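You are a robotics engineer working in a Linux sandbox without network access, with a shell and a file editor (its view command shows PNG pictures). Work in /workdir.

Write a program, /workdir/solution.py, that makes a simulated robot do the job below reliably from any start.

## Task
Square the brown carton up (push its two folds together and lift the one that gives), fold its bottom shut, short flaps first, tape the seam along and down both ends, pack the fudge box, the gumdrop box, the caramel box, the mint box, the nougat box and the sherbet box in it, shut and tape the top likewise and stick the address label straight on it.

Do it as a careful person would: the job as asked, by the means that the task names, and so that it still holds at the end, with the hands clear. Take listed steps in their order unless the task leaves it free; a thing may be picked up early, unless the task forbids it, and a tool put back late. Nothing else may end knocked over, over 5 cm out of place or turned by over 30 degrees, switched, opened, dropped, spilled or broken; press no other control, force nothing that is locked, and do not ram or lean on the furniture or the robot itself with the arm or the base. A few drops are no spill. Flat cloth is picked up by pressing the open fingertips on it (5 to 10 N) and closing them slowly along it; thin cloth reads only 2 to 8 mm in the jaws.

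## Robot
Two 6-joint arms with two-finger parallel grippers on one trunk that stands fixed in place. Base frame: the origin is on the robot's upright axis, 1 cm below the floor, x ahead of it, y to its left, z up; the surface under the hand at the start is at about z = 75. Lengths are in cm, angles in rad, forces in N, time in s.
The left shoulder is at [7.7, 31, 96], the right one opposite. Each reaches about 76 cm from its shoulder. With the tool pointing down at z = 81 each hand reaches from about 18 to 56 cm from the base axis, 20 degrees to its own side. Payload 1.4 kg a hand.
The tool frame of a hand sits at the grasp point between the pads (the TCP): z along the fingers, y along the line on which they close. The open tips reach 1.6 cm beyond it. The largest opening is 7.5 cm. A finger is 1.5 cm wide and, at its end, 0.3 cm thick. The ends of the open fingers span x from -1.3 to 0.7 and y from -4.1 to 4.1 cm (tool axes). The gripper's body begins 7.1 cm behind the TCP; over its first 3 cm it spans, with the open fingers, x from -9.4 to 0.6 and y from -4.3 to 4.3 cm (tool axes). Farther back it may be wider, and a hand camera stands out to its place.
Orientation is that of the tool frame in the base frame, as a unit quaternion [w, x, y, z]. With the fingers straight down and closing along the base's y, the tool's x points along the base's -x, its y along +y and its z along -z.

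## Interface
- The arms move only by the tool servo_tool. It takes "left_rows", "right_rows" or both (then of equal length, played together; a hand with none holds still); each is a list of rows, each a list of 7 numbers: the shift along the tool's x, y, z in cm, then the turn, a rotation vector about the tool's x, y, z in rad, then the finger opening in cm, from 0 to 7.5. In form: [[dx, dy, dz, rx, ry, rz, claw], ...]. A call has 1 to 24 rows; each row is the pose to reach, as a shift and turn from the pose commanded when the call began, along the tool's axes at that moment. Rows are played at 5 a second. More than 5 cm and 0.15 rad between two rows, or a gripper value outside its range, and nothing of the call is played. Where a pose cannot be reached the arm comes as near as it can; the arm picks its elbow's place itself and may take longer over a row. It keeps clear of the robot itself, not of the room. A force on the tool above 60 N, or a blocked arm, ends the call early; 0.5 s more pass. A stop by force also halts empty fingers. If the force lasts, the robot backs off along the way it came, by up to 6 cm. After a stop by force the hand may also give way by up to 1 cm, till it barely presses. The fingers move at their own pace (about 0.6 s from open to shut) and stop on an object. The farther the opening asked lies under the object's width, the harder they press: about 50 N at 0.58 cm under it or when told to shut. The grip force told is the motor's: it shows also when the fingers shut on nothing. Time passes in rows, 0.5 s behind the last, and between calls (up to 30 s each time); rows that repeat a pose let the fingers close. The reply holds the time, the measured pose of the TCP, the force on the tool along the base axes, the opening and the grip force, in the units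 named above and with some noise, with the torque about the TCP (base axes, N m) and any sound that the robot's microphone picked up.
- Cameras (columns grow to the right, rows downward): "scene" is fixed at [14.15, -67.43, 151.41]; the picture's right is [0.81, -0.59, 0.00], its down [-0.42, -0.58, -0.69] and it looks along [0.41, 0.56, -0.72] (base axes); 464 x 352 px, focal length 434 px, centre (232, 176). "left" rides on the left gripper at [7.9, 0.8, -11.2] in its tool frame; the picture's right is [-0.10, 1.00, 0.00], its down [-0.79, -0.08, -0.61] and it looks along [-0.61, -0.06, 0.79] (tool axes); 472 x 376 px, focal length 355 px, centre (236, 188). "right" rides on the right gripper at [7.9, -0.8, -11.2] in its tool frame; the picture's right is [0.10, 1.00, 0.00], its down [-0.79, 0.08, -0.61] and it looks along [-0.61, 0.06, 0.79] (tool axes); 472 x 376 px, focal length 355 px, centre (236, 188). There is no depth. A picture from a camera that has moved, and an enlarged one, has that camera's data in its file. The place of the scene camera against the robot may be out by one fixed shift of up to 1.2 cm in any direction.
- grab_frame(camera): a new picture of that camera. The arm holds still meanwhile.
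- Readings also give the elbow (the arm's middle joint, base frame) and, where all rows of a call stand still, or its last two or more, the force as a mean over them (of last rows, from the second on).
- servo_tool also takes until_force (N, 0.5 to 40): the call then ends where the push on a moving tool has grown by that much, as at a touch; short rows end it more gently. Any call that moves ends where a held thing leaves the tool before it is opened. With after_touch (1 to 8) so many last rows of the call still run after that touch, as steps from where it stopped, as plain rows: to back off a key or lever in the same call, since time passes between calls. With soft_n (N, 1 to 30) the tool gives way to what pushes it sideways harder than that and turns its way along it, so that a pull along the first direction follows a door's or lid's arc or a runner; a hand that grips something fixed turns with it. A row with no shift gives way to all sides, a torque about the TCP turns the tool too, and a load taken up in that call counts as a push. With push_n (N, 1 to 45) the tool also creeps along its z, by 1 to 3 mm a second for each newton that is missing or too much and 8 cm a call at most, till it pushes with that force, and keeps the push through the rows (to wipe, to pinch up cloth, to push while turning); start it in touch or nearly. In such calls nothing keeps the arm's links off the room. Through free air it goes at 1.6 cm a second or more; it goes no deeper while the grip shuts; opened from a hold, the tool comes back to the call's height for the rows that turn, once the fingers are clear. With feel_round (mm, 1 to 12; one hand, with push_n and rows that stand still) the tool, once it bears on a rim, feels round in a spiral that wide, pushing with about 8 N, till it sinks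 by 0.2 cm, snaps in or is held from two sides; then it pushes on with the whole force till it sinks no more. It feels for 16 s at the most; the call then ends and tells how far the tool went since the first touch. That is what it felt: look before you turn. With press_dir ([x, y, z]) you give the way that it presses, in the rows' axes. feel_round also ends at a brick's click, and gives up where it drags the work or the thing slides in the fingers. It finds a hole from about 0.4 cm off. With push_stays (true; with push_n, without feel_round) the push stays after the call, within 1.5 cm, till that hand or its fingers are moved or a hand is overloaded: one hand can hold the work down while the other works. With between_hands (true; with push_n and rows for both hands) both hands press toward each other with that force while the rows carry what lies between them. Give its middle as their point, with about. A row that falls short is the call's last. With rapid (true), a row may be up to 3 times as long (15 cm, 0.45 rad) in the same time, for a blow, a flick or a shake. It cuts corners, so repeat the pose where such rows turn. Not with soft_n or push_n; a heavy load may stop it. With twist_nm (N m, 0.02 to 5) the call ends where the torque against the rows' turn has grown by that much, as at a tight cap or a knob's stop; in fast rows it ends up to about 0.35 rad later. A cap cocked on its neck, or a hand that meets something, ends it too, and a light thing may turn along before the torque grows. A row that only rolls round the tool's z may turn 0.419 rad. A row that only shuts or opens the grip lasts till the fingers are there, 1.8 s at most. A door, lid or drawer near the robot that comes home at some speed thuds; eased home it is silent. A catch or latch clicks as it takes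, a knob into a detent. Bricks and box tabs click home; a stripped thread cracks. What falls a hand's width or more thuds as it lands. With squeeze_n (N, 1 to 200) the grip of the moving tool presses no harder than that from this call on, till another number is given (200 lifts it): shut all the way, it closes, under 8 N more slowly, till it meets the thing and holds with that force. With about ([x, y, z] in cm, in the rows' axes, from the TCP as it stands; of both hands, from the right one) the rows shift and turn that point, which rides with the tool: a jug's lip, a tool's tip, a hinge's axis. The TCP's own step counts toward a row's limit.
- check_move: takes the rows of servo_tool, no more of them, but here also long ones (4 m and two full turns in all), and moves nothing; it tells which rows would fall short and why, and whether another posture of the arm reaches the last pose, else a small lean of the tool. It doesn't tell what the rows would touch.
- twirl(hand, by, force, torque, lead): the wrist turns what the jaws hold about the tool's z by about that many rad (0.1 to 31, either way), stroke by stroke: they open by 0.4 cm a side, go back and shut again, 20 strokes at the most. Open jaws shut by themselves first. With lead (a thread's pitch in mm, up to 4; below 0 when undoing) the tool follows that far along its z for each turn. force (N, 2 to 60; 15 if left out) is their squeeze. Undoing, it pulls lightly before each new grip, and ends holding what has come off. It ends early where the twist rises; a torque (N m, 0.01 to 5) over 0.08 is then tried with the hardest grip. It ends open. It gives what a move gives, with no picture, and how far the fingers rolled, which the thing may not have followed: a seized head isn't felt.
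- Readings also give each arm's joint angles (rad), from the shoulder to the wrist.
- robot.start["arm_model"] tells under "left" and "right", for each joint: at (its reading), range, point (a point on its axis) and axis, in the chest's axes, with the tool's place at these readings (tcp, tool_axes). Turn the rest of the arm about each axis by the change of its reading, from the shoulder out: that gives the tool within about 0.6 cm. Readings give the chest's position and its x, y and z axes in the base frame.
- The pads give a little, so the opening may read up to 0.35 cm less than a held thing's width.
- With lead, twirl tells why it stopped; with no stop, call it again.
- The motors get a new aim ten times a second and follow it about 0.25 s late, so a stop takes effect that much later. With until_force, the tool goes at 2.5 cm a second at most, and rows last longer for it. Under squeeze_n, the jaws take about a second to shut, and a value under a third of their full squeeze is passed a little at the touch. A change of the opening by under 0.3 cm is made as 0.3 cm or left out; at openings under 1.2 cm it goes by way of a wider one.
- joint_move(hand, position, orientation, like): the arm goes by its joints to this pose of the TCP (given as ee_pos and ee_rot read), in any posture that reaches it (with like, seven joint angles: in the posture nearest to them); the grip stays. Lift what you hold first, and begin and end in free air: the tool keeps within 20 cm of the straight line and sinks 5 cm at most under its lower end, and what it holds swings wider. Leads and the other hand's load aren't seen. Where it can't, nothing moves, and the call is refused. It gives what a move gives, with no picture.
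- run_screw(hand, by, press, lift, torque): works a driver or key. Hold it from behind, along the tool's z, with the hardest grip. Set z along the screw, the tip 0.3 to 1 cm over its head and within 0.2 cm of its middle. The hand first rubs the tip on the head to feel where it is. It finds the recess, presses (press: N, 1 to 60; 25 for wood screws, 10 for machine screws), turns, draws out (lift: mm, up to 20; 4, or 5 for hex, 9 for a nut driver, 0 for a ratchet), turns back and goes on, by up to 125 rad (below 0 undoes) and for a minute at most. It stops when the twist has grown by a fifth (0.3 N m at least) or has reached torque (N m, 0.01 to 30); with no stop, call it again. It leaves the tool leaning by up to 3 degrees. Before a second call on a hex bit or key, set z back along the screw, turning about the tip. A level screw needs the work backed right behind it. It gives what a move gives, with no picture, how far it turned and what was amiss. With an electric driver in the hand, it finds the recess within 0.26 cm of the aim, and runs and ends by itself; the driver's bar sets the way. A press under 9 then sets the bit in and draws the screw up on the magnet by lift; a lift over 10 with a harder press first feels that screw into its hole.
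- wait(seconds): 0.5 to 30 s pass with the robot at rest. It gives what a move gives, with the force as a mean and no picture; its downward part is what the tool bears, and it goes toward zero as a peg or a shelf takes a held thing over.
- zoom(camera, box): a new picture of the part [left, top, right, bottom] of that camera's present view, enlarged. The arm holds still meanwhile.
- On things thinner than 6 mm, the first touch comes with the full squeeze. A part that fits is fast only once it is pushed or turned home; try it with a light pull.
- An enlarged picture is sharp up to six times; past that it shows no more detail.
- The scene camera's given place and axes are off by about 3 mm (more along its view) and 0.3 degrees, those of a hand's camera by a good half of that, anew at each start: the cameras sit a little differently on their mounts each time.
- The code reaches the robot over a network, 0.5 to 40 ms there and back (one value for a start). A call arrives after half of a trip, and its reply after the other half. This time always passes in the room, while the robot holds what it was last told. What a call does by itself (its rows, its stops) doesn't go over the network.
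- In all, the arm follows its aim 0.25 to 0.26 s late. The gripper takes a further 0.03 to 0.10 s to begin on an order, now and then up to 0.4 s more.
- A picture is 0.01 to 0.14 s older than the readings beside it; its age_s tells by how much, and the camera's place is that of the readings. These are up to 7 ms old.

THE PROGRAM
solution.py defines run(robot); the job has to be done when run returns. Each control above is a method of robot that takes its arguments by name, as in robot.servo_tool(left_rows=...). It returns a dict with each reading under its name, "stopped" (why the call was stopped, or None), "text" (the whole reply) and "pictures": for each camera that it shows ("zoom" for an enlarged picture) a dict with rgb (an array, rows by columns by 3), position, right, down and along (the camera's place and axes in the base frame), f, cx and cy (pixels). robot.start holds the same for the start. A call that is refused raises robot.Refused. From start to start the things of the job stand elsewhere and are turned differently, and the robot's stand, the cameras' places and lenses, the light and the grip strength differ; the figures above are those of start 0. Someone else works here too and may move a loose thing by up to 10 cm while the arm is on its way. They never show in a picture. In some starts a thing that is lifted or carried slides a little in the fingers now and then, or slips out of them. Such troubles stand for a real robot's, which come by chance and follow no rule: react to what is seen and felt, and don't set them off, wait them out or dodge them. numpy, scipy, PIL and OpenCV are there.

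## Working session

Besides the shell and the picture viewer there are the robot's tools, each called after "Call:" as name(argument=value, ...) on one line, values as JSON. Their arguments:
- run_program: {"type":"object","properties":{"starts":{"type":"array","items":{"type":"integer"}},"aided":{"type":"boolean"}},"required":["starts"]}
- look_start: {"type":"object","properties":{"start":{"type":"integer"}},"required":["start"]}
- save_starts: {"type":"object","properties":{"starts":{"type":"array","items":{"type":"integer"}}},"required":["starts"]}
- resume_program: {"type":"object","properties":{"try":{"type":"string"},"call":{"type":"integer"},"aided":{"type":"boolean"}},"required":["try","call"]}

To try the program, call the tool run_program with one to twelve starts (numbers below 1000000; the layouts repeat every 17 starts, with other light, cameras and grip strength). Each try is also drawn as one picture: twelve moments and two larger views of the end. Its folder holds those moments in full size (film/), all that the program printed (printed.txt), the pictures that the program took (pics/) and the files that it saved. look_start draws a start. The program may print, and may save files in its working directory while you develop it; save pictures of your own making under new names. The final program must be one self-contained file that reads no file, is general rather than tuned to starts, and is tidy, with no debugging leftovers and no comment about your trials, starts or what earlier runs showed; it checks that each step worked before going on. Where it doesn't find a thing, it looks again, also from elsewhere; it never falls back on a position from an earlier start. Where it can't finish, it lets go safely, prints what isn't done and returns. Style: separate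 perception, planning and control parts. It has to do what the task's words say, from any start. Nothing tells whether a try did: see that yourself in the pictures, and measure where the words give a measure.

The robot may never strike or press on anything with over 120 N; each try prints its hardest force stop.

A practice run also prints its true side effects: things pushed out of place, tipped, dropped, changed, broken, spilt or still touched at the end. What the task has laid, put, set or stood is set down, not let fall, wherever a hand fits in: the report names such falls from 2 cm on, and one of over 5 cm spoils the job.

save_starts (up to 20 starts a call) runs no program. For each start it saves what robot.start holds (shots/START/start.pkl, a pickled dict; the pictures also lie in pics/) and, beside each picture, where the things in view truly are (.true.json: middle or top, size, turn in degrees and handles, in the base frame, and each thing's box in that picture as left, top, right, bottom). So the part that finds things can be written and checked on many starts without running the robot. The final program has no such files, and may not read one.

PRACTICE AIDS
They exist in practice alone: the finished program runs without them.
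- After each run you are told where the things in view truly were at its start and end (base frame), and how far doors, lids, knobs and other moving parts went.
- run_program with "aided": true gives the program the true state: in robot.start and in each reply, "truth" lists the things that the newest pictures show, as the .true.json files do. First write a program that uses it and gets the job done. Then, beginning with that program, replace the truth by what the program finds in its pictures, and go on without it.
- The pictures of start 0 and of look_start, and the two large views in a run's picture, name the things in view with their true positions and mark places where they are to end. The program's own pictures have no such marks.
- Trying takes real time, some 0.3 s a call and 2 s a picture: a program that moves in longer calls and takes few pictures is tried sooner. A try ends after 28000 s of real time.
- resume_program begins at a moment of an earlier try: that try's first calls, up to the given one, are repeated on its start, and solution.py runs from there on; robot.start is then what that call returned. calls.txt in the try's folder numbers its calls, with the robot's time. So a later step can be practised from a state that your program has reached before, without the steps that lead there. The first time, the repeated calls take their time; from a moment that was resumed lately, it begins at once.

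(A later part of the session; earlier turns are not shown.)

```bash
cd /workdir && cat src/j_job.py | sed -n 1,420p
```

```text
# =============================================================================================
# The job
# =============================================================================================

class Worker:
    """What all steps share: the workplace, the hands and eyes, and ways to try a thing again."""

    def __init__(self, robot):
        self.place = Workplace()
        self.hands = Hands(robot)
        self.eyes = Eyes(self.hands, self.place)
        self.spot = self.packing_spot = self.top_spot = None
        self.tried = collections.Counter()

    def room(self, *without):
        return room_of(self.place, *without)

    def room_for(self, hand, *without):
        """The room with the other arm in it, if that has to stay where it is."""
        other = OTHER[hand]
        return replace(self.room(*without), balls=self.hands.balls(other) if self.hands.busy(other) else ())

    def give_way(self, hand, tools):
        """Take an idle hand out of the way of the other one's poses."""
        hands = self.hands
        if not hands.busy(hand) and Room(0, balls=hands.balls(hand)).apart(*hands.arm[OTHER[hand]].swept(tools)).min() < 6:
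            hands.travel(hand, ASIDE[hand], self.room())

    def until(self, done, act, look=lambda: None, tries=3):
        """Act and look until the check is met; after trouble, let go and begin again from what is then seen."""
        trouble = None
        for _ in range(tries):
            if done():
                return
            try:
                act()
            except Trouble as caught:
                trouble = caught
                print(f'Trying again: {trouble}')
                self.let_go()
            look()
        if not done():
            raise trouble or Trouble('it did not work in several tries')

    def shape(self, done, act, tries=3, **spread):
        """The same for work on the carton; `spread` tells which of its measures may turn out otherwise."""
        seen = [self.place.carton]
        self.until(lambda: done(self.place.carton), act,
                   lambda: seen.append(self.eyes.look_at_carton(or_else=seen[-1:], **spread)), tries)

    def persist(self, act):
        """The same for an action that checks itself; gives its result."""
        results = []
        self.until(lambda: results, lambda: results.append(act()))
        return results[0]

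    def let_go(self, which=HANDS):
        """Stop pushing, open the fingers and draw the hands back. A hand that still carries something keeps it."""
        hands = self.hands
        for hand in which:
            if hands.load[hand] is None:
                with contextlib.suppress(Trouble):
                    hands.move(**{hand: hands.tool(hand)})
                    if hands.opening(hand) > 0.1 or hands.pinching[hand]:
                        hands.grip(**{hand: min(OPEN, hands.opening(hand) + 3)})
                    hands.draw_back(hand, 6, UP - 2 * hands.tool(hand)[:3, 2])
                hands.pinching[hand] = hands.holding_down[hand] = False

    def hold_down(self, hand, tool, force, gap, height):
        """Come down from the height, and keep pressing at this pose."""
        hands = self.hands
        hands.grip(**{hand: gap})
        hands.travel(hand, shift(z=height) @ tool, self.room())
        hands.move(**{hand: shift(z=height - 0.5) @ tool})
        tool = pose(place_of(tool - hands.tool(hand)) * [1, 1, 0]) @ tool
        hands.holding_down[hand] = True
        hands.move(**{hand: [hands.pressing(hand, shift(z=part * height) @ tool, -share * force * UP)
                             for part, share in ((0.5, 0), (0, 0.4), (0, 1))]}, step=1)

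    def lift_off(self, hand, height):
        """Stop holding something down."""
        hands, tool = self.hands, self.hands.tool(hand)
        if hands.holding_down[hand]:
            hands.move(**{hand: tool}, step=2)
            hands.draw_back(hand, height, UP - 0.4 * tool[:3, 2])
            hands.holding_down[hand] = False

    def survey(self):
        self.eyes.survey()
        self.spot, self.top_spot = (plan_closing_spot(self.hands.arm, self.place, upright) for upright in (False, True))
        self.packing_spot = plan_packing_spot(self.hands.arm, self.place)

    def clear_hands(self):
        for hand in HANDS:
            self.hands.travel(hand, REST[hand], self.room())


class BoxHandler(Worker):
    """Moves the boxes of sweets."""
    SQUEEZE = 5         # the boxes are of thin card

    def room_round(self, box):
        """The light carton gets a wide berth, as a mere brush would shift it or bend a flap."""
        carton = self.place.carton
        return self.room(box, carton).plus(carton.blocks(), spare=0 if carton.lying else 1.8)

    def take_box(self, name, hand, pick):
        hands, box = self.hands, self.place.boxes[name]
        hands.travel(OTHER[hand], REST[OTHER[hand]], self.room())
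        hands.grip(**{hand: OPEN})
        hands.travel(hand, shift(z=6) @ pick, self.room())
        if not self.eyes.still_there(hand, box, lambda view: like_box(view, name, box.place)):
            raise Trouble(f'the {name} box has been moved')
        if hands.lower(hand, pick, [4.8, 4.1, 3.6, 0]) > 1.3:
            raise Trouble(f'a finger has come down on the {name} box')
        hands.grip(self.SQUEEZE, **{hand: 0})
        hands.move(**{hand: shift(z=6) @ pick}, step=1.2)
        if not -1 < hands.opening(hand) - box.size[1] < 1.4:
            hands.move(**{hand: pick}, step=1.2)
            raise Trouble(f'the {name} box is not well in the hand')

    @contextlib.contextmanager
    def carrying_box(self, name, hand, pick, load):
        """After trouble on the way the box is put back or, if it has slipped out, expected under the hand."""
        hands, box = self.hands, self.place.boxes[name]
        self.take_box(name, hand, pick)
        hands.load[hand] = load
        try:
            yield
        except Trouble:
            with contextlib.suppress(Trouble):
                if hands.holds(hand):
                    hands.travel(hand, shift(z=5) @ pick, self.room(box), step=3)
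                    hands.move(**{hand: pick}, step=1.2)
            x, y, _ = place_of(hands.tool(hand))
            self.place.boxes[name] = replace(box, x=x, y=y, table=self.place.table)
            raise
        finally:
            hands.load[hand] = None

    def move_box(self, name, hand, goals, merits):
        hands, place, box = self.hands, self.place, self.place.boxes[name]
        room = self.room_round(box)
        index, pick, put = plan_transfer(hands.arm[hand], box, goals, merits, room, room, OPEN, neat=False)
        with self.carrying_box(name, hand, pick, box_load(box, inverse(put) @ goals[index])):
            hands.travel(hand, shift(z=5) @ put, self.room(box), step=3)
            if hands.lower(hand, put, [3.5, 0]) > 1.5:
                raise Trouble(f'something lies where the {name} box is to go')
        place.boxes[name] = replace(box.moved_to(goals[index]), table=goals[index][2, 3])
        hands.grip(**{hand: OPEN})
        hands.move(**{hand: shift(z=5) @ put})

    def nudge_box(self, name):
        hands = self.hands
        hand, goal, (hover, first, *tools) = plan_nudge(hands.arm, self.place.boxes[name], self.place)
        hands.travel(OTHER[hand], REST[OTHER[hand]], self.room())
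        hands.grip(**{hand: 0})
        hands.travel(hand, hover, self.room())
        hands.lower(hand, first, [2.5, 0])
        self.place.boxes[name] = goal
        hands.move(**{hand: tools}, step=0.8)

    def fetch_box(self, name, busy):
        """Bring a box to where the left hand reaches it well or, failing that, a stage nearer.

        The easiest way is taken; one that has been tried on this box before counts for less.
        """
        arms, place, box = self.hands.arm, self.place, self.eyes.look_at_box(name)
        ways = {'left': lambda: self.move_box(name, 'left', *free_spots(arms['left'], box, place, busy, self.packing_room(box))),
                'right': lambda: self.move_box(name, 'right', *handover_spots(box, place.carton)),
                'nudge': lambda: self.nudge_box(name)}
        ease = {**rate_hands(arms, box, place, self.room_round(box)), 'nudge': -0.32}
        for way in sorted(ease, key=lambda way: 0.1 * self.tried[name, way] - ease[way]):
            self.tried[name, way] += 1
            with contextlib.suppress(NoWay):
                return ways[way]()
            self.tried[name, way] -= 1
        raise NoWay(f'there is no way to get at the {name} box')

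    def packing_room(self, box):
        """The room in which the box will be picked up for packing."""
        return self.room(box, self.place.carton).plus(self.packing_spot.blocks(), spare=3.5)

    def lies_well(self, name, busy):
        box = self.place.boxes[name]
        grasps, comfort = rate_picks(self.hands.arm['left'], box, self.packing_room(box), neat=False)
        steep = grasps[:, 2, 2] < -cos(50)
        return distance_to([box], busy).min() > 0 and box.table < self.place.table + CARD and (comfort[steep] > 0.05).any()

    def gather_boxes(self):
        """Take the boxes off the ground that the carton will need, and bring them within the left hand's reach."""
        place, goal = self.place, plan_squaring_spot(self.place, self.spot)
        ways = [place.carton.moved_to(blend(place.carton.frame, goal.frame, part)) for part in (0, 0.3, 0.6, 1)]
        busy = busy_ground(*((way, (-21, 21), (-14.5, 14.5)) for way in ways[1:]), *((way, (-25, -21), (-5, 3)) for way in ways),
                           (goal, (-25, 5), (-16, 16)), (self.spot, (-21, 19), (-14, 14)),
                           (plan_rolling_spot(place, self.spot), (-14, 14), (-26, 11)), self.packing_area())
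        for name in 2 * sorted(BOXES, key=lambda name: norm(place.boxes[name].place - place_of(self.hands.arm['left'].base))):
            self.until(lambda: self.lies_well(name, busy), lambda: self.fetch_box(name, busy), self.eyes.check_boxes, tries=9)

    def packing_area(self):
        return self.packing_spot, (-20, 19), (-14, 11)


class Packer(BoxHandler):
    """Puts the boxes into the carton with the left hand."""

    def plan_packing(self, box, packed):
        """The hand leans toward the middle, as the open fingers are wider than the box."""
        arm, carton = self.hands.arm['left'], self.place.carton
        release, panels = box.size[1] + 0.8, carton.blocks()[:8]
        tilt, turn, closer = grid([-6, -3, 0, 3, 6, 9, 12], [0, 180], [0, 0.35, 0.7] if packed.x < 3 else [0])
        goals = (carton.frame @ packed.frame @ shift(closer, 0, 0.3 + 0.07 * np.abs(tilt))
                 @ rot_x(7 * np.sign(packed.y)) @ rot_y(tilt) @ rot_z(turn))
        room, entrance = (self.room(box, carton).plus(panels[::2], spare=0.2).plus(panels[1::2], spare=vec(0, spare, 0.3))
                          for spare in ((0.7, 1) if packed.x < 3 else (2, 2)))
        index, pick, put = plan_transfer(arm, box, goals, -0.006 * np.abs(tilt) - 0.15 * closer,
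                                         self.room_round(box), room, release, neat=True)
        load = box_load(box, inverse(put) @ goals[index])
        return pick, load, plan_entry(arm, carton, put, max(1.8, 4.4 - packed.table), entrance, release), put

    def pack_box(self, name):
        hands, place = self.hands, self.place
        box = self.eyes.look_at_box(name)
        packed = packing_place(place.carton, box)
        try:
            pick, load, entry, put = self.plan_packing(box, packed)
        except NoWay:
            self.fetch_box(name, busy_ground(self.packing_area()))
            return
        with self.carrying_box(name, 'left', pick, load):
            hands.travel('left', entry[0], self.room(box), step=3)
            hands.move(left=entry[1:], step=1.5)
            put = pose(place_of(entry[-1] - hands.tool('left')) * [1, 1, 0.5]) @ put
            hands.move(left=put, step=0.8)
        place.boxes[name] = replace(box.moved_to(place.carton.frame @ packed.frame), table=place.table + packed.table)
        hands.grip(left=hands.opening('left') + 1)
        hands.move(left=[shift(z=2) @ put, *entry[-2::-1]], step=2)

    def pack(self, name):
        place = self.place
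        self.until(lambda: place.carton.holds(place.boxes[name]), lambda: self.pack_box(name), tries=6)
        box = place.boxes.pop(name)
        place.carton = replace(place.carton, contents=(*place.carton.contents, packing_place(place.carton, box)))
        self.eyes.look_at_carton(['left'], x=1, y=1, yaw=3)


class GunHandler(Worker):
    """Takes up the tape gun and lays it down."""
    grasp = gun_home = gun_rest = None

    def bearing_gun(self, gun_pose, force=np.zeros(3)):
        """The pose to aim at so that the sagging arm has the gun here and pushes with its roller."""
        in_tool = inverse(self.grasp)
        return self.hands.arm['right'].exerting(gun_pose @ self.grasp, (Gun.WEIGHT * UP, apply(in_tool, Gun.WEIGHT_AT)),
                                                (force, apply(in_tool, Gun.ROLLER)))

    def take_gun(self, hanging, goal):
        hands = self.hands
        hands.grip(right=OPEN)
        gun = self.eyes.look_at_gun()
        if hanging and not gun.is_near(goal, 3, 8):
            self.move_gun(goal)
            gun = self.eyes.look_at_gun()
        self.grasp, pick = ((HANGING_GRASP, gun.own_frame @ HANGING_GRASP) if hanging
                            else plan_gun_grasp(hands.arm['right'], self.room(gun), gun, goal))
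        hands.travel('right', shift(z=8) @ pick, self.room())
        hands.move(right=shift(z=5) @ pick)
        if not self.eyes.still_there('right', gun, like_gun):
            raise Trouble('the tape gun has been moved')
        hands.move(right=pose(place_of(shift(z=5) @ pick - hands.tool('right'))) @ pick, step=1.5)
        hands.grip(right=0)
        if not 1.4 < hands.opening('right') < 2.8:
            raise Trouble('the tape gun is not well in the hand')
        hands.move(right=[self.bearing_gun(shift(z=up) @ pick @ inverse(self.grasp)) for up in (1, 10)], step=1)
        hands.load['right'], self.place.gun = gun_load(self.grasp), None

    def lay_gun(self, gun):
        hands = self.hands
        hands.travel('right', self.bearing_gun(shift(z=10) @ gun.own_frame), self.room(), step=3)
        hands.move(right=[self.bearing_gun(shift(z=1) @ gun.own_frame), gun.own_frame @ self.grasp], step=1)
        hands.grip(right=6)
        hands.load['right'], self.place.gun = None, gun
        hands.move(right=shift(z=9) @ gun.own_frame @ self.grasp)

    @contextlib.contextmanager
    def carrying_gun(self, hanging, goal):
        """Take up the gun, and lay it at the goal afterwards, also after trouble."""
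        hands = self.hands
        self.persist(lambda: self.take_gun(hanging, goal))
        try:
            yield
            self.lay_gun(goal)
        except Trouble:
            self.let_go(['left'])
            if hands.load['right'] is not None and hands.holds('right'):
                hands.draw_back('right', 8, UP)
                self.lay_gun(goal)
            elif not self.place.gun:
                hands.load['right'], self.place.gun = None, goal.moved_to(hands.tool('right') @ inverse(self.grasp))
            raise

    def move_gun(self, goal):
        with self.carrying_gun(False, goal):
            pass

    def ready_gun(self):
        """Turn the gun aside so that it can be gripped for taping."""
        self.gun_home = self.eyes.look_at_gun()
        self.gun_rest = plan_gun_rest(self.hands.arm['right'], self.place, self.spot)
        self.persist(lambda: self.move_gun(self.gun_rest))

    def return_gun(self):
        self.persist(lambda: self.move_gun(self.gun_home))


class Erector(BoxHandler):
    """Squares the carton, stands it up and turns it over."""

    def squeeze_folds(self, carton, pitches, force, corner=0.):
        """Aims for both hands that push the two folds toward each other."""
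        tools = {'left': fold_touch(carton, 'left', pitches['left'], corner, -0.25),
                 'right': fold_touch(carton, 'right', pitches['right'], corner, -0.25 - 2.75 * ramp(corner, 25, 90))}
        way = unit(place_of(tools['right'] - tools['left']))
        forces = {'left': force * carton.way(1, 0, 0) - 2 * UP, 'right': -force * way}
        return {hand: self.hands.pressing(hand, tools[hand], forces[hand]) for hand in HANDS}

    def fold_pitch(self, hand, corners):
        carton = self.place.carton
        return plan_fold_pitch(self.hands.arm[hand], lambda pitch: [fold_touch(carton, hand, pitch, corner, up, 1.5)
                                                                    for corner in corners for up in (4, 0.5)], self.room(carton), 0)

    def slide_flat(self, goal):
        """Between two pads, which grip the card where the fingers' outsides would slip."""
        hands, carton = self.hands, self.place.carton
        ways = [carton.moved_to(blend(carton.frame, goal.frame, part)) for part in np.linspace(0, 1, 6)]
        stations = [(carton, 4, 1.5), (carton, -0.1, 1.5), *((way, -0.1) for way in (carton, *ways)), (goal, 0.3, 1.5), (goal, 4, 1.5)]
        paths, aims, pull = {}, {}, 2 * unit(goal.place - carton.place)
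        for hand in HANDS:
            pitch = plan_fold_pitch(hands.arm[hand], lambda pitch: [fold_clasp(way, hand, pitch, up, 1.5) for way in (carton, goal)
                                                                    for up in (4, 0.5)], self.room(carton), OPEN, 0)
            paths[hand] = [fold_clasp(way, hand, pitch, *offsets) for way, *offsets in stations]
            forces = [*(carton.way(-push * SIDE[hand], 0, -2.5) for push in (0, 2, 6)),
                      *(way.way(-7 * SIDE[hand], 0, -1.5) + pull for way in ways[1:])]
            aims[hand] = [hands.pressing(hand, tool, force) for tool, force in zip(paths[hand][1:], forces)]
        hands.grip(left=OPEN, right=OPEN)
        for hand in HANDS:
            hands.travel(hand, paths[hand][0], self.room())
        for stage in (slice(1), slice(1, 3), slice(3, None)):
            hands.move(**{hand: aims[hand][stage] for hand in HANDS}, step=0.8)
        self.place.carton = ways[-1]
        hands.move(**{hand: paths[hand][-2:] for hand in HANDS}, step=1.2)

    def unfold(self):
        """Push the folds together, lift the right one as it gives, and lead it up until the walls stand."""
        hands, carton = self.hands, self.place.carton
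        corner = carton.corner if carton.corner > 8 else 0
        pitches = {hand: self.fold_pitch(hand, (corner, 45, 90)) for hand in HANDS}
        hands.grip(left=0, right=0)
        for hand in HANDS:
            hands.travel(hand, fold_touch(carton, hand, pitches[hand], corner, 4, 1.5), self.room())
        hands.move(**{hand: fold_touch(carton, hand, pitches[hand], corner, -0.25, 1.5) for hand in HANDS}, step=1.2)
        for force in (2, 4 if corner else 8):
            hands.move(**self.squeeze_folds(carton, pitches, force, corner), step=1)
        if not corner:
            corner, spans = 32, []
            for force in range(8, 42, 3):
                hands.move(**self.squeeze_folds(carton, pitches, force, corner), step=1)
                spans.append(norm(hands.fingertip('left') - hands.fingertip('right')) + 0.06 * force)
                if spans[-1] < min(spans[0] - 0.6, carton.length + carton.width + 1):
                    break
        aims = [self.squeeze_folds(carton, pitches, 4, now) for now in np.linspace(corner + 3, 94, 7)]
        hands.move(**{hand: [aim[hand] for aim in aims] for hand in HANDS}, step=1.2)
        hands.wait(4)
        hands.move(right=[self.squeeze_folds(carton, pitches, 0, now)['right'] for now in (85, 70, 55)], step=1.2)
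        self.place.carton = carton.opened_to(50)
        hands.draw_back('left', 5)
        hands.draw_back('right', 5, carton.way(1, 0, 1))

    def overbend(self):
        """Lean the walls so far over that they spring back to square.

        The left hand keeps the carton from sliding until the right one can do so by pressing down on it.
        """
        hands, carton = self.hands, self.place.carton
        stations = [(carton.corner, 3, STRADDLE_GAP, 3), *((corner, 1.6, STRADDLE_GAP) for corner in np.linspace(carton.corner, 104, 4)),
                    (104, 0, STRADDLE_GAP), *((corner, 0, OPEN) for corner in (104, 114, 124, 136)), (88, 3, OPEN, 3)]
        pitch = plan_fold_pitch(hands.arm['right'], lambda pitch: [fold_straddle(carton, pitch, *station) for station in stations],
                                self.room(carton), OPEN, 5)
        hover, *tools, clear = (fold_straddle(carton, pitch, *station) for station in stations)
        rising, leaning, pitch = tools[:5], tools[5:], self.fold_pitch('left', [104])
        hands.grip(left=0, right=STRADDLE_GAP)
        hands.travel('left', fold_touch(carton, 'left', pitch, 104, 3, 2.5), self.room())
        hands.move(left=[fold_touch(carton, 'left', pitch, 104, up, 0.3) for up in (1, -0.5)], step=1.2)
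        hands.travel('right', hover, self.room())
        self.place.carton = carton.opened_to(104)
        for tool, press in zip(rising, (0, 0, 0, 0, 10)):
            hands.insist(right=hands.pressing('right', tool, carton.way(-3, 0, -press)), step=1)
        hands.gap['right'] = OPEN
        hands.insist(right=hands.pressing('right', leaning[0], carton.way(-1, 0, -12)), step=1)
        hands.draw_back('left', 8, carton.way(-1, 0, 0.7))
        hands.travel('left', ASIDE['left'], self.room())
        hands.move(right=[hands.pressing('right', tool, carton.way(-1, 0, -press)) for tool, press in zip(leaning[1:], (12, 11, 10))],
                   step=0.8)
        hands.wait(7)
        hands.move(right=[*leaning[:0:-1], clear], step=1.2)
        self.place.carton = carton.opened_to(90)

    def square_up(self):
        goal = plan_squaring_spot(self.place, self.spot)
        self.eyes.look_at_carton(x=3, y=3)
        self.shape(lambda carton: carton.is_near(goal, 2.5, 7), lambda: self.slide_flat(goal), 4, x=3, y=3)
        self.shape(lambda carton: carton.corner > 28, self.unfold, corner=15, y=3)
        self.shape(lambda carton: carton.corner > 84, self.overbend, corner=10, y=3)

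    def take_flap(self, hand, tools):
        """Begin a planned pinch; gives the poses that remain."""
        hands = self.hands
        self.give_way(OTHER[hand], tools)
        hands.grip(**{hand: PINCH_GAP})
        hands.travel(hand, tools[0], self.room())
```

```bash
cd /workdir && cat src/j_job.py | sed -n 420,833p
```

```text
        hands.travel(hand, tools[0], self.room())
        hands.move(**{hand: tools[1]}, step=1.5)
        hands.pinch(hand)
        return tools[2:]

    def tip_upright(self, goal):
        """Take the upper flap that faces the robot, and roll the carton onto its far end."""
        hands, carton = self.hands, self.place.carton
        states = standing_up(carton, goal, 30)
        _, first, *tools, clear = plan_pinch(hands.arm['left'], 'F', states, self.room(carton), 0.03)
        hands.travel('right', ASIDE['right'], self.room())
        hands.grip(left=6)
        bent, straight = (place_of(state.flap_frame('F') @ shift(z=carton.flap - 1.5)) for state in (states[0][1], carton))
        astride = pose(straight - bent) @ first
        hovers = pose(carton.way(*grid([0, 3, -3], [-5, -4, -3], 0))) @ astride
        hands.travel('left', hovers[np.minimum(hands.arm['left'].solve(hovers)[1], 0.05).argmax()], self.room())
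        hands.move(left=[astride, first @ shift(y=2 * np.sign(first[2, 1]))], step=1)
        hands.gap['left'] = 2
        hands.move(left=first, step=0.7)
        hands.pinch('left')
        hands.move(left=tools, step=0.7, turn=0.05)
        self.place.carton = replace(carton.moved_to(goal.frame), lying=False)
        hands.unpinch('left', clear)

    def stand_bottom_up(self):
        self.shape(lambda carton: not carton.lying, lambda: self.tip_upright(self.spot), x=3, y=3, yaw=8, corner=6, F=8)

    def stand_on_bottom(self):
        self.shape(lambda carton: not carton.lying, lambda: self.tip_upright(self.packing_spot), x=2, y=2, yaw=6, F=8, N=4)

    def take_between_tips(self, plan, goal, squeeze):
        """Set both fingertips on the carton; gives each hand's planned poses from there on, and the aims that squeeze at them."""
        hands, carton = self.hands, self.place.carton
        paths = {hand: plan(hands.arm[hand], hand, carton, goal, self.room(carton), squeeze) for hand in HANDS}
        ways = unit(apply(paths['right'], FINGERTIP) - apply(paths['left'], FINGERTIP))
        aims = {hand: [hands.pressing(hand, tool, -squeeze * SIDE[hand] * way) for tool, way in zip(paths[hand], ways)][1:-1]
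                for hand in HANDS}
        hands.grip(left=0, right=0)
        self.give_way('left', paths['right'][:1])
        for hand in ('right', 'left'):
            hands.travel(hand, paths[hand][0], self.room())
        hands.move(**{hand: paths[hand][1] for hand in HANDS}, step=0.7)
        return {hand: paths[hand][1:] for hand in HANDS}, aims

    def slide_standing(self, goal):
        """Between two fingertips, which at the end make up for what they have lagged."""
        hands, carton = self.hands, self.place.carton
        paths, aims = self.take_between_tips(plan_slide, goal, 6)
        targets = {hand: goal.point(apply(inverse(carton.frame), hands.fingertip(hand))[0], -SIDE[hand] * (goal.width / 2 + CARD), 0)
                   for hand in HANDS}
        hands.move(**aims, step=0.7)
        lags = {hand: pose((targets[hand] - hands.fingertip(hand)) * [1, 1, 0]) for hand in HANDS}
        self.place.carton = carton.moved_to(goal.frame)
        hands.move(**{hand: lags[hand] @ aims[hand][-1] for hand in HANDS}, step=0.7)
        hands.move(**{hand: lags[hand] @ paths[hand][-2:] for hand in HANDS}, step=0.7)

    def set_on_spot(self, spot):
        leeway = iter(((2, 3), (2.5, 4), (3.5, 5), (5, 8)))
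        self.shape(lambda carton: carton.is_near(spot, *next(leeway)), lambda: self.slide_standing(spot), x=2, y=2, yaw=5)

    def roll_over(self):
        """A quarter turn between two fingertips."""
        self.set_on_spot(self.spot)
        goal = plan_rolling_spot(self.place, self.spot)
        paths, aims = self.take_between_tips(plan_roll, goal, 8)
        self.hands.move(**{hand: aims[hand][0] for hand in HANDS}, step=0.7)
        self.hands.move(**{hand: aims[hand][1:] for hand in HANDS}, step=0.7)
        self.place.carton = replace(goal, corner=self.place.carton.corner)
        self.hands.move(**{hand: paths[hand][-2:] for hand in HANDS}, step=0.7)

    def lay_on_side(self):
        self.shape(lambda carton: carton.lying, self.roll_over, x=3, y=3, yaw=6)


class Folder(Erector):
    """Folds the flaps of the standing carton's upper end."""
    CREASE = 50         # a fresh crease is too stiff for a push; pinched and bent this far, it gives
    CREASED = 15        # it then stays bent by more than this
    FOLDED = 45         # and by more than this once it has been pressed shut
    OVERBEND = 152      # from this far in, a flap springs back to about shut

    def plan_crease(self, hand, name, carton, room, angle=CREASE):
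        """Take the flap where it is, bring the carton into the given state, bend the flap and ease it back."""
        states = folding(carton, name, angle)
        return plan_pinch(self.hands.arm[hand], name, [(np.eye(4), self.place.carton), *states, states[-2]], room)

    def crease(self, hand, name, carton=None, angle=CREASE):
        """The hand presses the carton down, the more so if it bends the flap outward and would tip it."""
        hands, carton = self.hands, carton or self.place.carton
        *tools, back, clear = self.take_flap(hand, self.plan_crease(hand, name, carton, self.room_for(hand, self.place.carton), angle))
        self.place.carton = replace(carton, **{name: sprung_back(angle)})
        forces = vec(0, np.array([0, 15, 22, 22, 22]) / carton.rim * (angle < 0), -8 if angle < 0 else -3) @ carton.hinge(name)[:3, :3].T
        hands.move(**{hand: [hands.pressing(hand, tool, force) for tool, force in zip(tools, forces)]}, step=1, turn=0.07)
        hands.wait(3)
        hands.move(**{hand: back}, step=1)
        hands.unpinch(hand, clear)

    def flare(self, name, limit):
        """Bend a flap outward, unless its angle is under the limit."""
        self.shape(lambda carton: getattr(carton, name) < limit, lambda: self.crease('left', name, angle=1.5 * limit - 24), **{name: 6})

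    def spread_flaps(self):
        """The left one makes room for the hand's camera."""
        for name, limit in (('N', 3), ('F', 3), ('L', -7)):
            self.flare(name, limit)

    def crease_short_flap(self, name, act):
        """A long flap that leans in would jam it. After a failure, one that seems upright is flared as well."""
        limits = iter((2, -4, -4))

        def attempt():
            limit = next(limits)
            self.flare('N', limit)
            self.flare('F', limit)
            act()

        self.shape(lambda carton: getattr(carton, name) > self.CREASED, attempt, **{name: 15})

    def crease_and_square(self):
        """The left hand holds a long flap, so that the right one can pull the walls square as it begins on its flap."""
        carton, arms = self.place.carton, self.hands.arm
        square = carton.opened_to(90)
        room = self.room(carton)
        room = replace(room, balls=arms['right'].swept(self.plan_crease('right', 'R', square, room), PINCH_GAP))
        clear, = self.take_flap('left', plan_pinch(arms['left'], 'F', [(np.eye(4), carton)], room))
        self.crease('right', 'R', square)
        self.hands.unpinch('left', clear)

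    def plan_push(self, hand, name, states, rooms, across):
        """The poses of a push on a short flap, and the aims that give it the force needed."""
        tools = plan_flap_push(self.hands.arm[hand], hand, name, states, rooms, across)
        return tools, np.array([self.hands.pressing(hand, tool, force * state.flap_frame(name)[:3, 1])
                                for tool, force, state in zip(tools, (0, 1, 3, 3, 3, 3, 3.5), states)])

    def push_short_flaps(self, left, right, across=0., last_room=None):
        """Both at once, so that the carton stays put; gives the aims of each hand, which stays at the last."""
        hands, carton = self.hands, self.place.carton
        angles = np.minimum(np.linspace(min(carton.L, carton.R, 70) + 18, left, 6)[:, None], (left, right))
        states, room = [carton] + [replace(carton, L=now[0], R=now[1]) for now in angles], self.room(carton)
        tools, left_aims = self.plan_push('left', 'L', states, [room] * len(states), 0)
        rooms = [replace(room, balls=hands.arm['left'].swept(tool)) for tool in tools]
        if last_room:
            rooms[-1] = replace(last_room, balls=tuple(map(np.concatenate, zip(rooms[-1].balls, last_room.balls))))
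        aims = {'left': left_aims, 'right': self.plan_push('right', 'R', states, rooms, across)[1]}
        hands.grip(left=0, right=0)
        self.give_way('left', aims['right'][:1])
        for hand in ('right', 'left'):
            hands.travel(hand, aims[hand][0], self.room())
        hands.move(**{hand: aims[hand][1:] for hand in HANDS}, step=1, turn=0.1)
        hands.wait(6)
        return aims

    def shut_short_flaps(self):
        aims = self.push_short_flaps(self.OVERBEND, self.OVERBEND)
        self.hands.move(**{hand: aims[hand][-2::-1] for hand in HANDS}, step=1.5)
        self.place.carton = replace(self.place.carton, corner=90, L=90, R=90)

    def fold_short_bottom_flaps(self):
        self.crease_short_flap('R', self.crease_and_square)
        self.crease_short_flap('L', lambda: self.crease('right', 'L'))
        self.shape(lambda carton: min(carton.L, carton.R) > 80, self.shut_short_flaps, L=12, R=12)

    def shut_and_hold_short_flaps(self):
        """The boxes keep the right flap from being pushed far in, so the right hand stays on it."""
        hands, shut = self.hands, replace(self.place.carton, L=90, R=94)
        if hands.holding_down['right']:
            self.lift_off('right', 11)
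            self.place.carton = replace(self.place.carton, R=sprung_back(shut.R))
        arm, room = hands.arm['left'], self.room(self.place.carton)
        to_come = [*plan_pinch(arm, 'F', folding(shut, 'F', self.CREASE), room),
                   *plan_flap_press(arm, 'left', replace(shut, F=sprung_back(self.CREASE)), 'F', room)]
        room = replace(room, balls=arm.swept(to_come, PINCH_GAP)).plus(shut.sweep('F'), spare=0.8)
        aims = self.push_short_flaps(self.OVERBEND, shut.R, -3.8, room)
        hands.move(left=aims['left'][-2::-1], step=1.5)
        self.place.carton = shut
        if hands.fingertip('right')[2] > shut.table + shut.top + 2:
            raise Trouble('the right flap does not go down')
        hands.holding_down['right'] = True

    def fold_short_top_flaps(self):
        self.set_on_spot(self.top_spot)
        for name in 'RL':
            self.crease_short_flap(name, lambda: self.crease('right', name))
        self.shape(lambda carton: carton.L > 75 and self.hands.holding_down['right'], self.shut_and_hold_short_flaps, L=12, R=12)

    def press_flap(self, hand, name):
        """The fingertip grips, so it can press nearly plumb and hardly pushes the carton away."""
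        hands, carton = self.hands, self.place.carton
        hover, *tools, clear = plan_flap_press(hands.arm[hand], hand, carton, name, self.room_for(hand, carton))
        self.give_way(OTHER[hand], tools)
        hands.grip(**{hand: 0})
        hands.travel(hand, hover, self.room())
        forces = vec(0, [0, 0.5, 2.5, 2.5, 1.5, 0.5], [0, 0, -5, -7, -8, -10]) @ carton.hinge(name)[:3, :3].T
        hands.move(**{hand: [hands.pressing(hand, tool, force) for tool, force in zip(tools, forces)]}, step=0.8)
        hands.wait(6)
        hands.move(**{hand: [*tools[:-4:-1], clear]}, step=1.2)
        self.place.carton = replace(carton, **{name: sprung_back(90)})

    def crease_long_flap(self, name, spot):
        """As far as the hand can go; the pinch also draws the carton to the spot."""
        for angle in range(78, self.CREASE, -4):
            with contextlib.suppress(NoWay):
                return self.crease('left', name, self.place.carton.moved_to(spot.frame), angle)
        return self.crease('left', name, self.place.carton.moved_to(spot.frame))

    def fold_far_flap(self, spot):
        self.shape(lambda carton: carton.F > self.CREASED, lambda: self.crease_long_flap('F', spot), F=12)
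        self.shape(lambda carton: carton.F > self.FOLDED, lambda: self.press_flap('left', 'F'), F=12)

    def press_near_flap(self):
        """The far flap has kept it from being creased far, so it takes a harder push. The left hand holds the carton against that."""
        hands, shut = self.hands, replace(self.place.carton, F=90)
        room = self.room(self.place.carton)
        to_come = hands.arm['right'].swept(plan_flap_press(hands.arm['right'], 'right', shut, 'N', room))
        hold = plan_far_hold(hands.arm['left'], shut, replace(room, balls=to_come))
        self.give_way('right', from_above(hold, 7))
        self.hold_down('left', hold, 15, 0, 7)
        self.place.carton = shut
        self.press_flap('right', 'N')
        self.lift_off('left', 8)
        self.place.carton = replace(self.place.carton, F=sprung_back(90))

    def fold_near_flap(self, spot):
        self.shape(lambda carton: carton.N > self.CREASED, lambda: self.crease_long_flap('N', spot), N=12)
        self.shape(lambda carton: carton.N > self.FOLDED, self.press_near_flap, N=12, F=6)
        self.set_on_spot(spot)

    def fold_long_bottom_flaps(self):
        self.fold_far_flap(self.spot)
        self.fold_near_flap(self.spot)

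    def fold_long_top_flaps(self):
        self.fold_far_flap(self.place.carton)
        self.lift_off('right', 11)
        self.fold_near_flap(self.top_spot)


class Taper(GunHandler):
    """Runs one strip of tape up the right end, along the seam and down the left end."""
    PRESS = 12.5

    def roller(self):
        """The roller's place in the carton's frame, with heights counted from the shut flaps."""
        carton = self.place.carton
        return apply(inverse(carton.frame) @ self.hands.tool('right') @ inverse(self.grasp), Gun.ROLLER) - carton.top * UP

    def roller_aim(self, along, up, dip, push=0., press=0.):
        carton = self.place.carton
        return self.bearing_gun(pose(carton.way(*self.trim)) @ gun_on_seam(carton, along, carton.top + up, dip),
                                carton.way(push, 0, -press))

    def roll(self, *stations):
        """Lead the roller through the stations, then learn how far it has strayed from the seam."""
        self.hands.move(right=[self.roller_aim(*station) for station in stations], step=1, turn=0.08)
        self.trim[1] -= 0.5 * np.clip(self.roller()[1], -0.6, 0.6)

    def gun_room(self, stations):
        """The room for the left hand while the gun goes through the stations."""
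        carton = self.place.carton
        tools = [self.roller_aim(*station[:count]) for station in stations for count in (3, 5)]
        return replace(self.room(carton), balls=self.hands.arm['right'].swept(tools, 2.2, self.hands.load['right']))

    def tape_first_half(self):
        hands, carton, radius = self.hands, self.place.carton, Gun.ROLLER_RADIUS
        wall = carton.end + radius
        hold = plan_seam_hold(hands.arm['left'], carton, self.gun_room([(wall, radius, FIRST_DIP), (2, radius, FIRST_DIP)]))
        self.hold_down('left', hold, 16, OPEN, 7)
        self.place.carton = carton = replace(carton, N=90, F=90)
        self.roll((wall + 2, -TAB, FIRST_DIP))
        self.trim[2] = -0.7 * np.clip(self.roller()[2] + TAB, -1.5, 1.5)
        self.roll((wall + 1, -TAB, FIRST_DIP))
        self.roll((wall, -TAB, FIRST_DIP), (wall, -TAB, FIRST_DIP, -5.5))
        self.roll((wall, 1 - TAB, FIRST_DIP, -5.5, -1), (wall, -0.5, FIRST_DIP, -5.5, -1))
        edge = self.roller()[0] - radius
        self.roll((wall, -0.5, FIRST_DIP, -2.5, -1), (wall, radius, FIRST_DIP, -2.5, -1))
        for up, push in ((0.3, -3), (0.6, -3.3), (1, -3.6), (1.6, -4)):
            if self.roller()[0] > edge + 0.1:
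                self.roll((wall, radius + up, FIRST_DIP, push, -1))
        if self.roller()[0] > edge + 0.3:
            raise Trouble('the roller does not get over the edge')
        along = min(self.roller()[0], edge - 0.4)
        self.roll((along, radius, FIRST_DIP, -0.7, self.PRESS))
        for along in np.linspace(along, 2, 3)[1:]:
            self.roll((along, radius, FIRST_DIP, -1.3, self.PRESS))
        self.lift_off('left', 4)

    def tape_second_half(self):
        hands, carton, radius = self.hands, self.place.carton, Gun.ROLLER_RADIUS
        wall = carton.end + radius
        stations = [(along, radius, dip) for along, dip in np.linspace((2, FIRST_DIP), (0.6 - carton.end, LAST_DIP), 5)]
        room = self.gun_room(stations + [(-wall, -TAB, LAST_DIP)]).plus(carton.blocks())
        hold = plan_hold(hands.arm['left'], carton.point(-8, 6.8, carton.top), room, 18, 4, least=-0.4)
        self.hold_down('left', hold, 18, 0, 4)
        for station, press in zip(stations[1:], np.linspace(self.PRESS, 9.5, 4)):
            self.roll((*station, -1, press))
        along, _, top = self.roller() - radius * UP
        self.roll((along, radius, LAST_DIP), (-wall - 0.5, radius, LAST_DIP))
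        self.roll((-wall - 0.5, top - 1.7, LAST_DIP))
        self.roll((-wall, top - 1.7, LAST_DIP, 5.5, 0.5))
        self.roll((-wall, top + 1 - TAB, LAST_DIP + 1, 5.5, 1))
        self.roll((-wall, top - TAB, 55, 5.5, 0.5))
        self.roll((-wall, top - TAB, 55), (-wall - 3, top - TAB, 55))
        self.roll((-wall - 4, 7, 70))
        self.lift_off('left', 4)

    def lay_strip(self):
        hands, self.trim = self.hands, np.zeros(3)
        hands.travel('left', ASIDE['left'], self.room())
        with self.carrying_gun(True, self.gun_rest):
            hands.travel('right', self.roller_aim(self.place.carton.end + 6, -TAB, FIRST_DIP), self.room(), step=3)
            self.tape_first_half()
            self.tape_second_half()
            hands.travel('left', ASIDE['left'], self.room())

    def tape(self):
        self.shape(lambda carton: min(carton.N, carton.F) > 80 and self.eyes.look_at_tape(), self.lay_strip, N=14, F=14)


class Labeller(Worker):
    """Sticks the label on the carton's top. Its glue takes only where it is pressed."""
    RUB = 7

    def take_label(self, pick):
        hands, label = self.hands, self.place.label
        hands.grip(right=4)
        hands.travel('right', pose(label.way(-4.5, 0, 0)) @ pick, self.room())
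        if not self.eyes.still_there('right', label, lambda view: like_paper(view, label)):
            raise Trouble('the label has been moved')
        hands.move(right=pick, step=1)
        hands.pinch('right')
        hands.move(right=peeling(label, pick, [2, 4, 6, 9.5]), step=0.6)

    def lay_label(self, goal, put):
        """Unroll it from its far end, again if it comes to lie askew; gives it as it lies, and the pinch."""
        hands, heights = self.hands, [8.5, 6.2, 5, 4, 3, 2, 1]
        self.give_way('left', [put])
        hands.travel('right', peeling(goal, put, heights[0] + 2), self.room().plus(self.place.carton.blocks(), spare=5), step=3)
        for tries_left in (2, 1, 0):
            hands.move(right=peeling(goal, put, heights), step=0.6)
            label = self.eyes.look_at_laid_label(replace(goal, bent=18))
            if label.is_near(goal, 1, 2.5) or not tries_left:
                return replace(label, bent=0), put
            hands.move(right=peeling(goal, put, heights[::-1]), step=0.6)
            put = goal.frame @ inverse(label.frame) @ put

    def stick_label(self):
        hands = self.hands
        self.eyes.look_at_carton()
        self.eyes.look_at_label()
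        goal, pick, put, pin = plan_labelling(hands.arm, self.place)
        self.take_label(pick)
        label, put = self.lay_label(goal, put)
        pin = fingertip_at(label.point(LABEL_PIN, 0, label.height), pin)
        self.hold_down('left', pin, 8, 0, 4)
        hands.gap['right'], hands.pinching['right'] = 1.4, False
        hands.move(right=pose(label.way([0, 0, 0, -2, -4, -4], 0, [1.3, 1.5, 1.5, 1.8, 2.5, 6])) @ put, step=0.5)
        self.lift_off('left', 4)
        return label

    def rub_label_on(self, label):
        """Stroke it with the left fingertip, away from where it already sticks and from its middle line outward."""
        hands = self.hands
        self.clear_hands()
        label = self.eyes.look_at_laid_label(label)
        corners = label.face @ pose(rectangle(label.LENGTH + 1, label.WIDTH - 1))
        tool = plan_touch(hands.arm['left'], corners, self.room(), -self.RUB * UP, tip_glide)[0]
        hands.travel('left', fingertip_at(label.point(LABEL_PIN, 0, label.height + 4), tool), self.room())
        for across in (0, 1.5, -1.5, 3, -3):
            tools = fingertip_at(label.point([5, 5, 5, -6, -6], [0, 0, across, across, across], label.height), tool)
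            above = shift(z=1.8) @ tools
            hands.move(left=[above[0], *hands.pressing('left', tools, -self.RUB * UP), above[-1]], step=0.9)
        hands.draw_back('left', 4, UP)

    def label(self):
        label = self.persist(self.stick_label)
        self.persist(lambda: self.rub_label_on(label))
        if abs(wrap(self.eyes.look_at_laid_label(label).yaw - self.eyes.look_at_carton().yaw, 180)) > 6:
            raise Trouble('the label is askew')


class Job(Folder, Packer, Taper, Labeller):

    def steps(self):
        return [('look over the table', self.survey),
                ('lay the tape gun ready', self.ready_gun),
                ('make room for the carton', self.gather_boxes),
                ('square the carton up', self.square_up),
                ('stand it bottom up', self.stand_bottom_up),
                ('fold the short bottom flaps', self.fold_short_bottom_flaps),
                ('fold the long bottom flaps', self.fold_long_bottom_flaps),
                ('tape the bottom', self.tape),
                ('lay the carton on its side', self.lay_on_side),
                ('stand it on its bottom', self.stand_on_bottom),
                ('spread the top flaps', self.spread_flaps),
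                *((f'pack the {name} box', lambda name=name: self.pack(name)) for name in BOXES),
                ('fold the short top flaps', self.fold_short_top_flaps),
                ('fold the long top flaps', self.fold_long_top_flaps),
                ('tape the top', self.tape),
                ('stick the label on', self.label),
                ('put the tape gun back', self.return_gun),
                ('take the hands clear', self.clear_hands)]


def run(robot):
    job = Job(robot)
    steps = job.steps()
    for index, (_, step) in enumerate(steps):
        try:
            step()
        except Trouble as trouble:
            job.let_go()
            print(f'Stopped, as {trouble}. Not done: ' + '; '.join(what for what, _ in steps[index:]))
            return
    print('The carton is packed, taped and labelled.')
```

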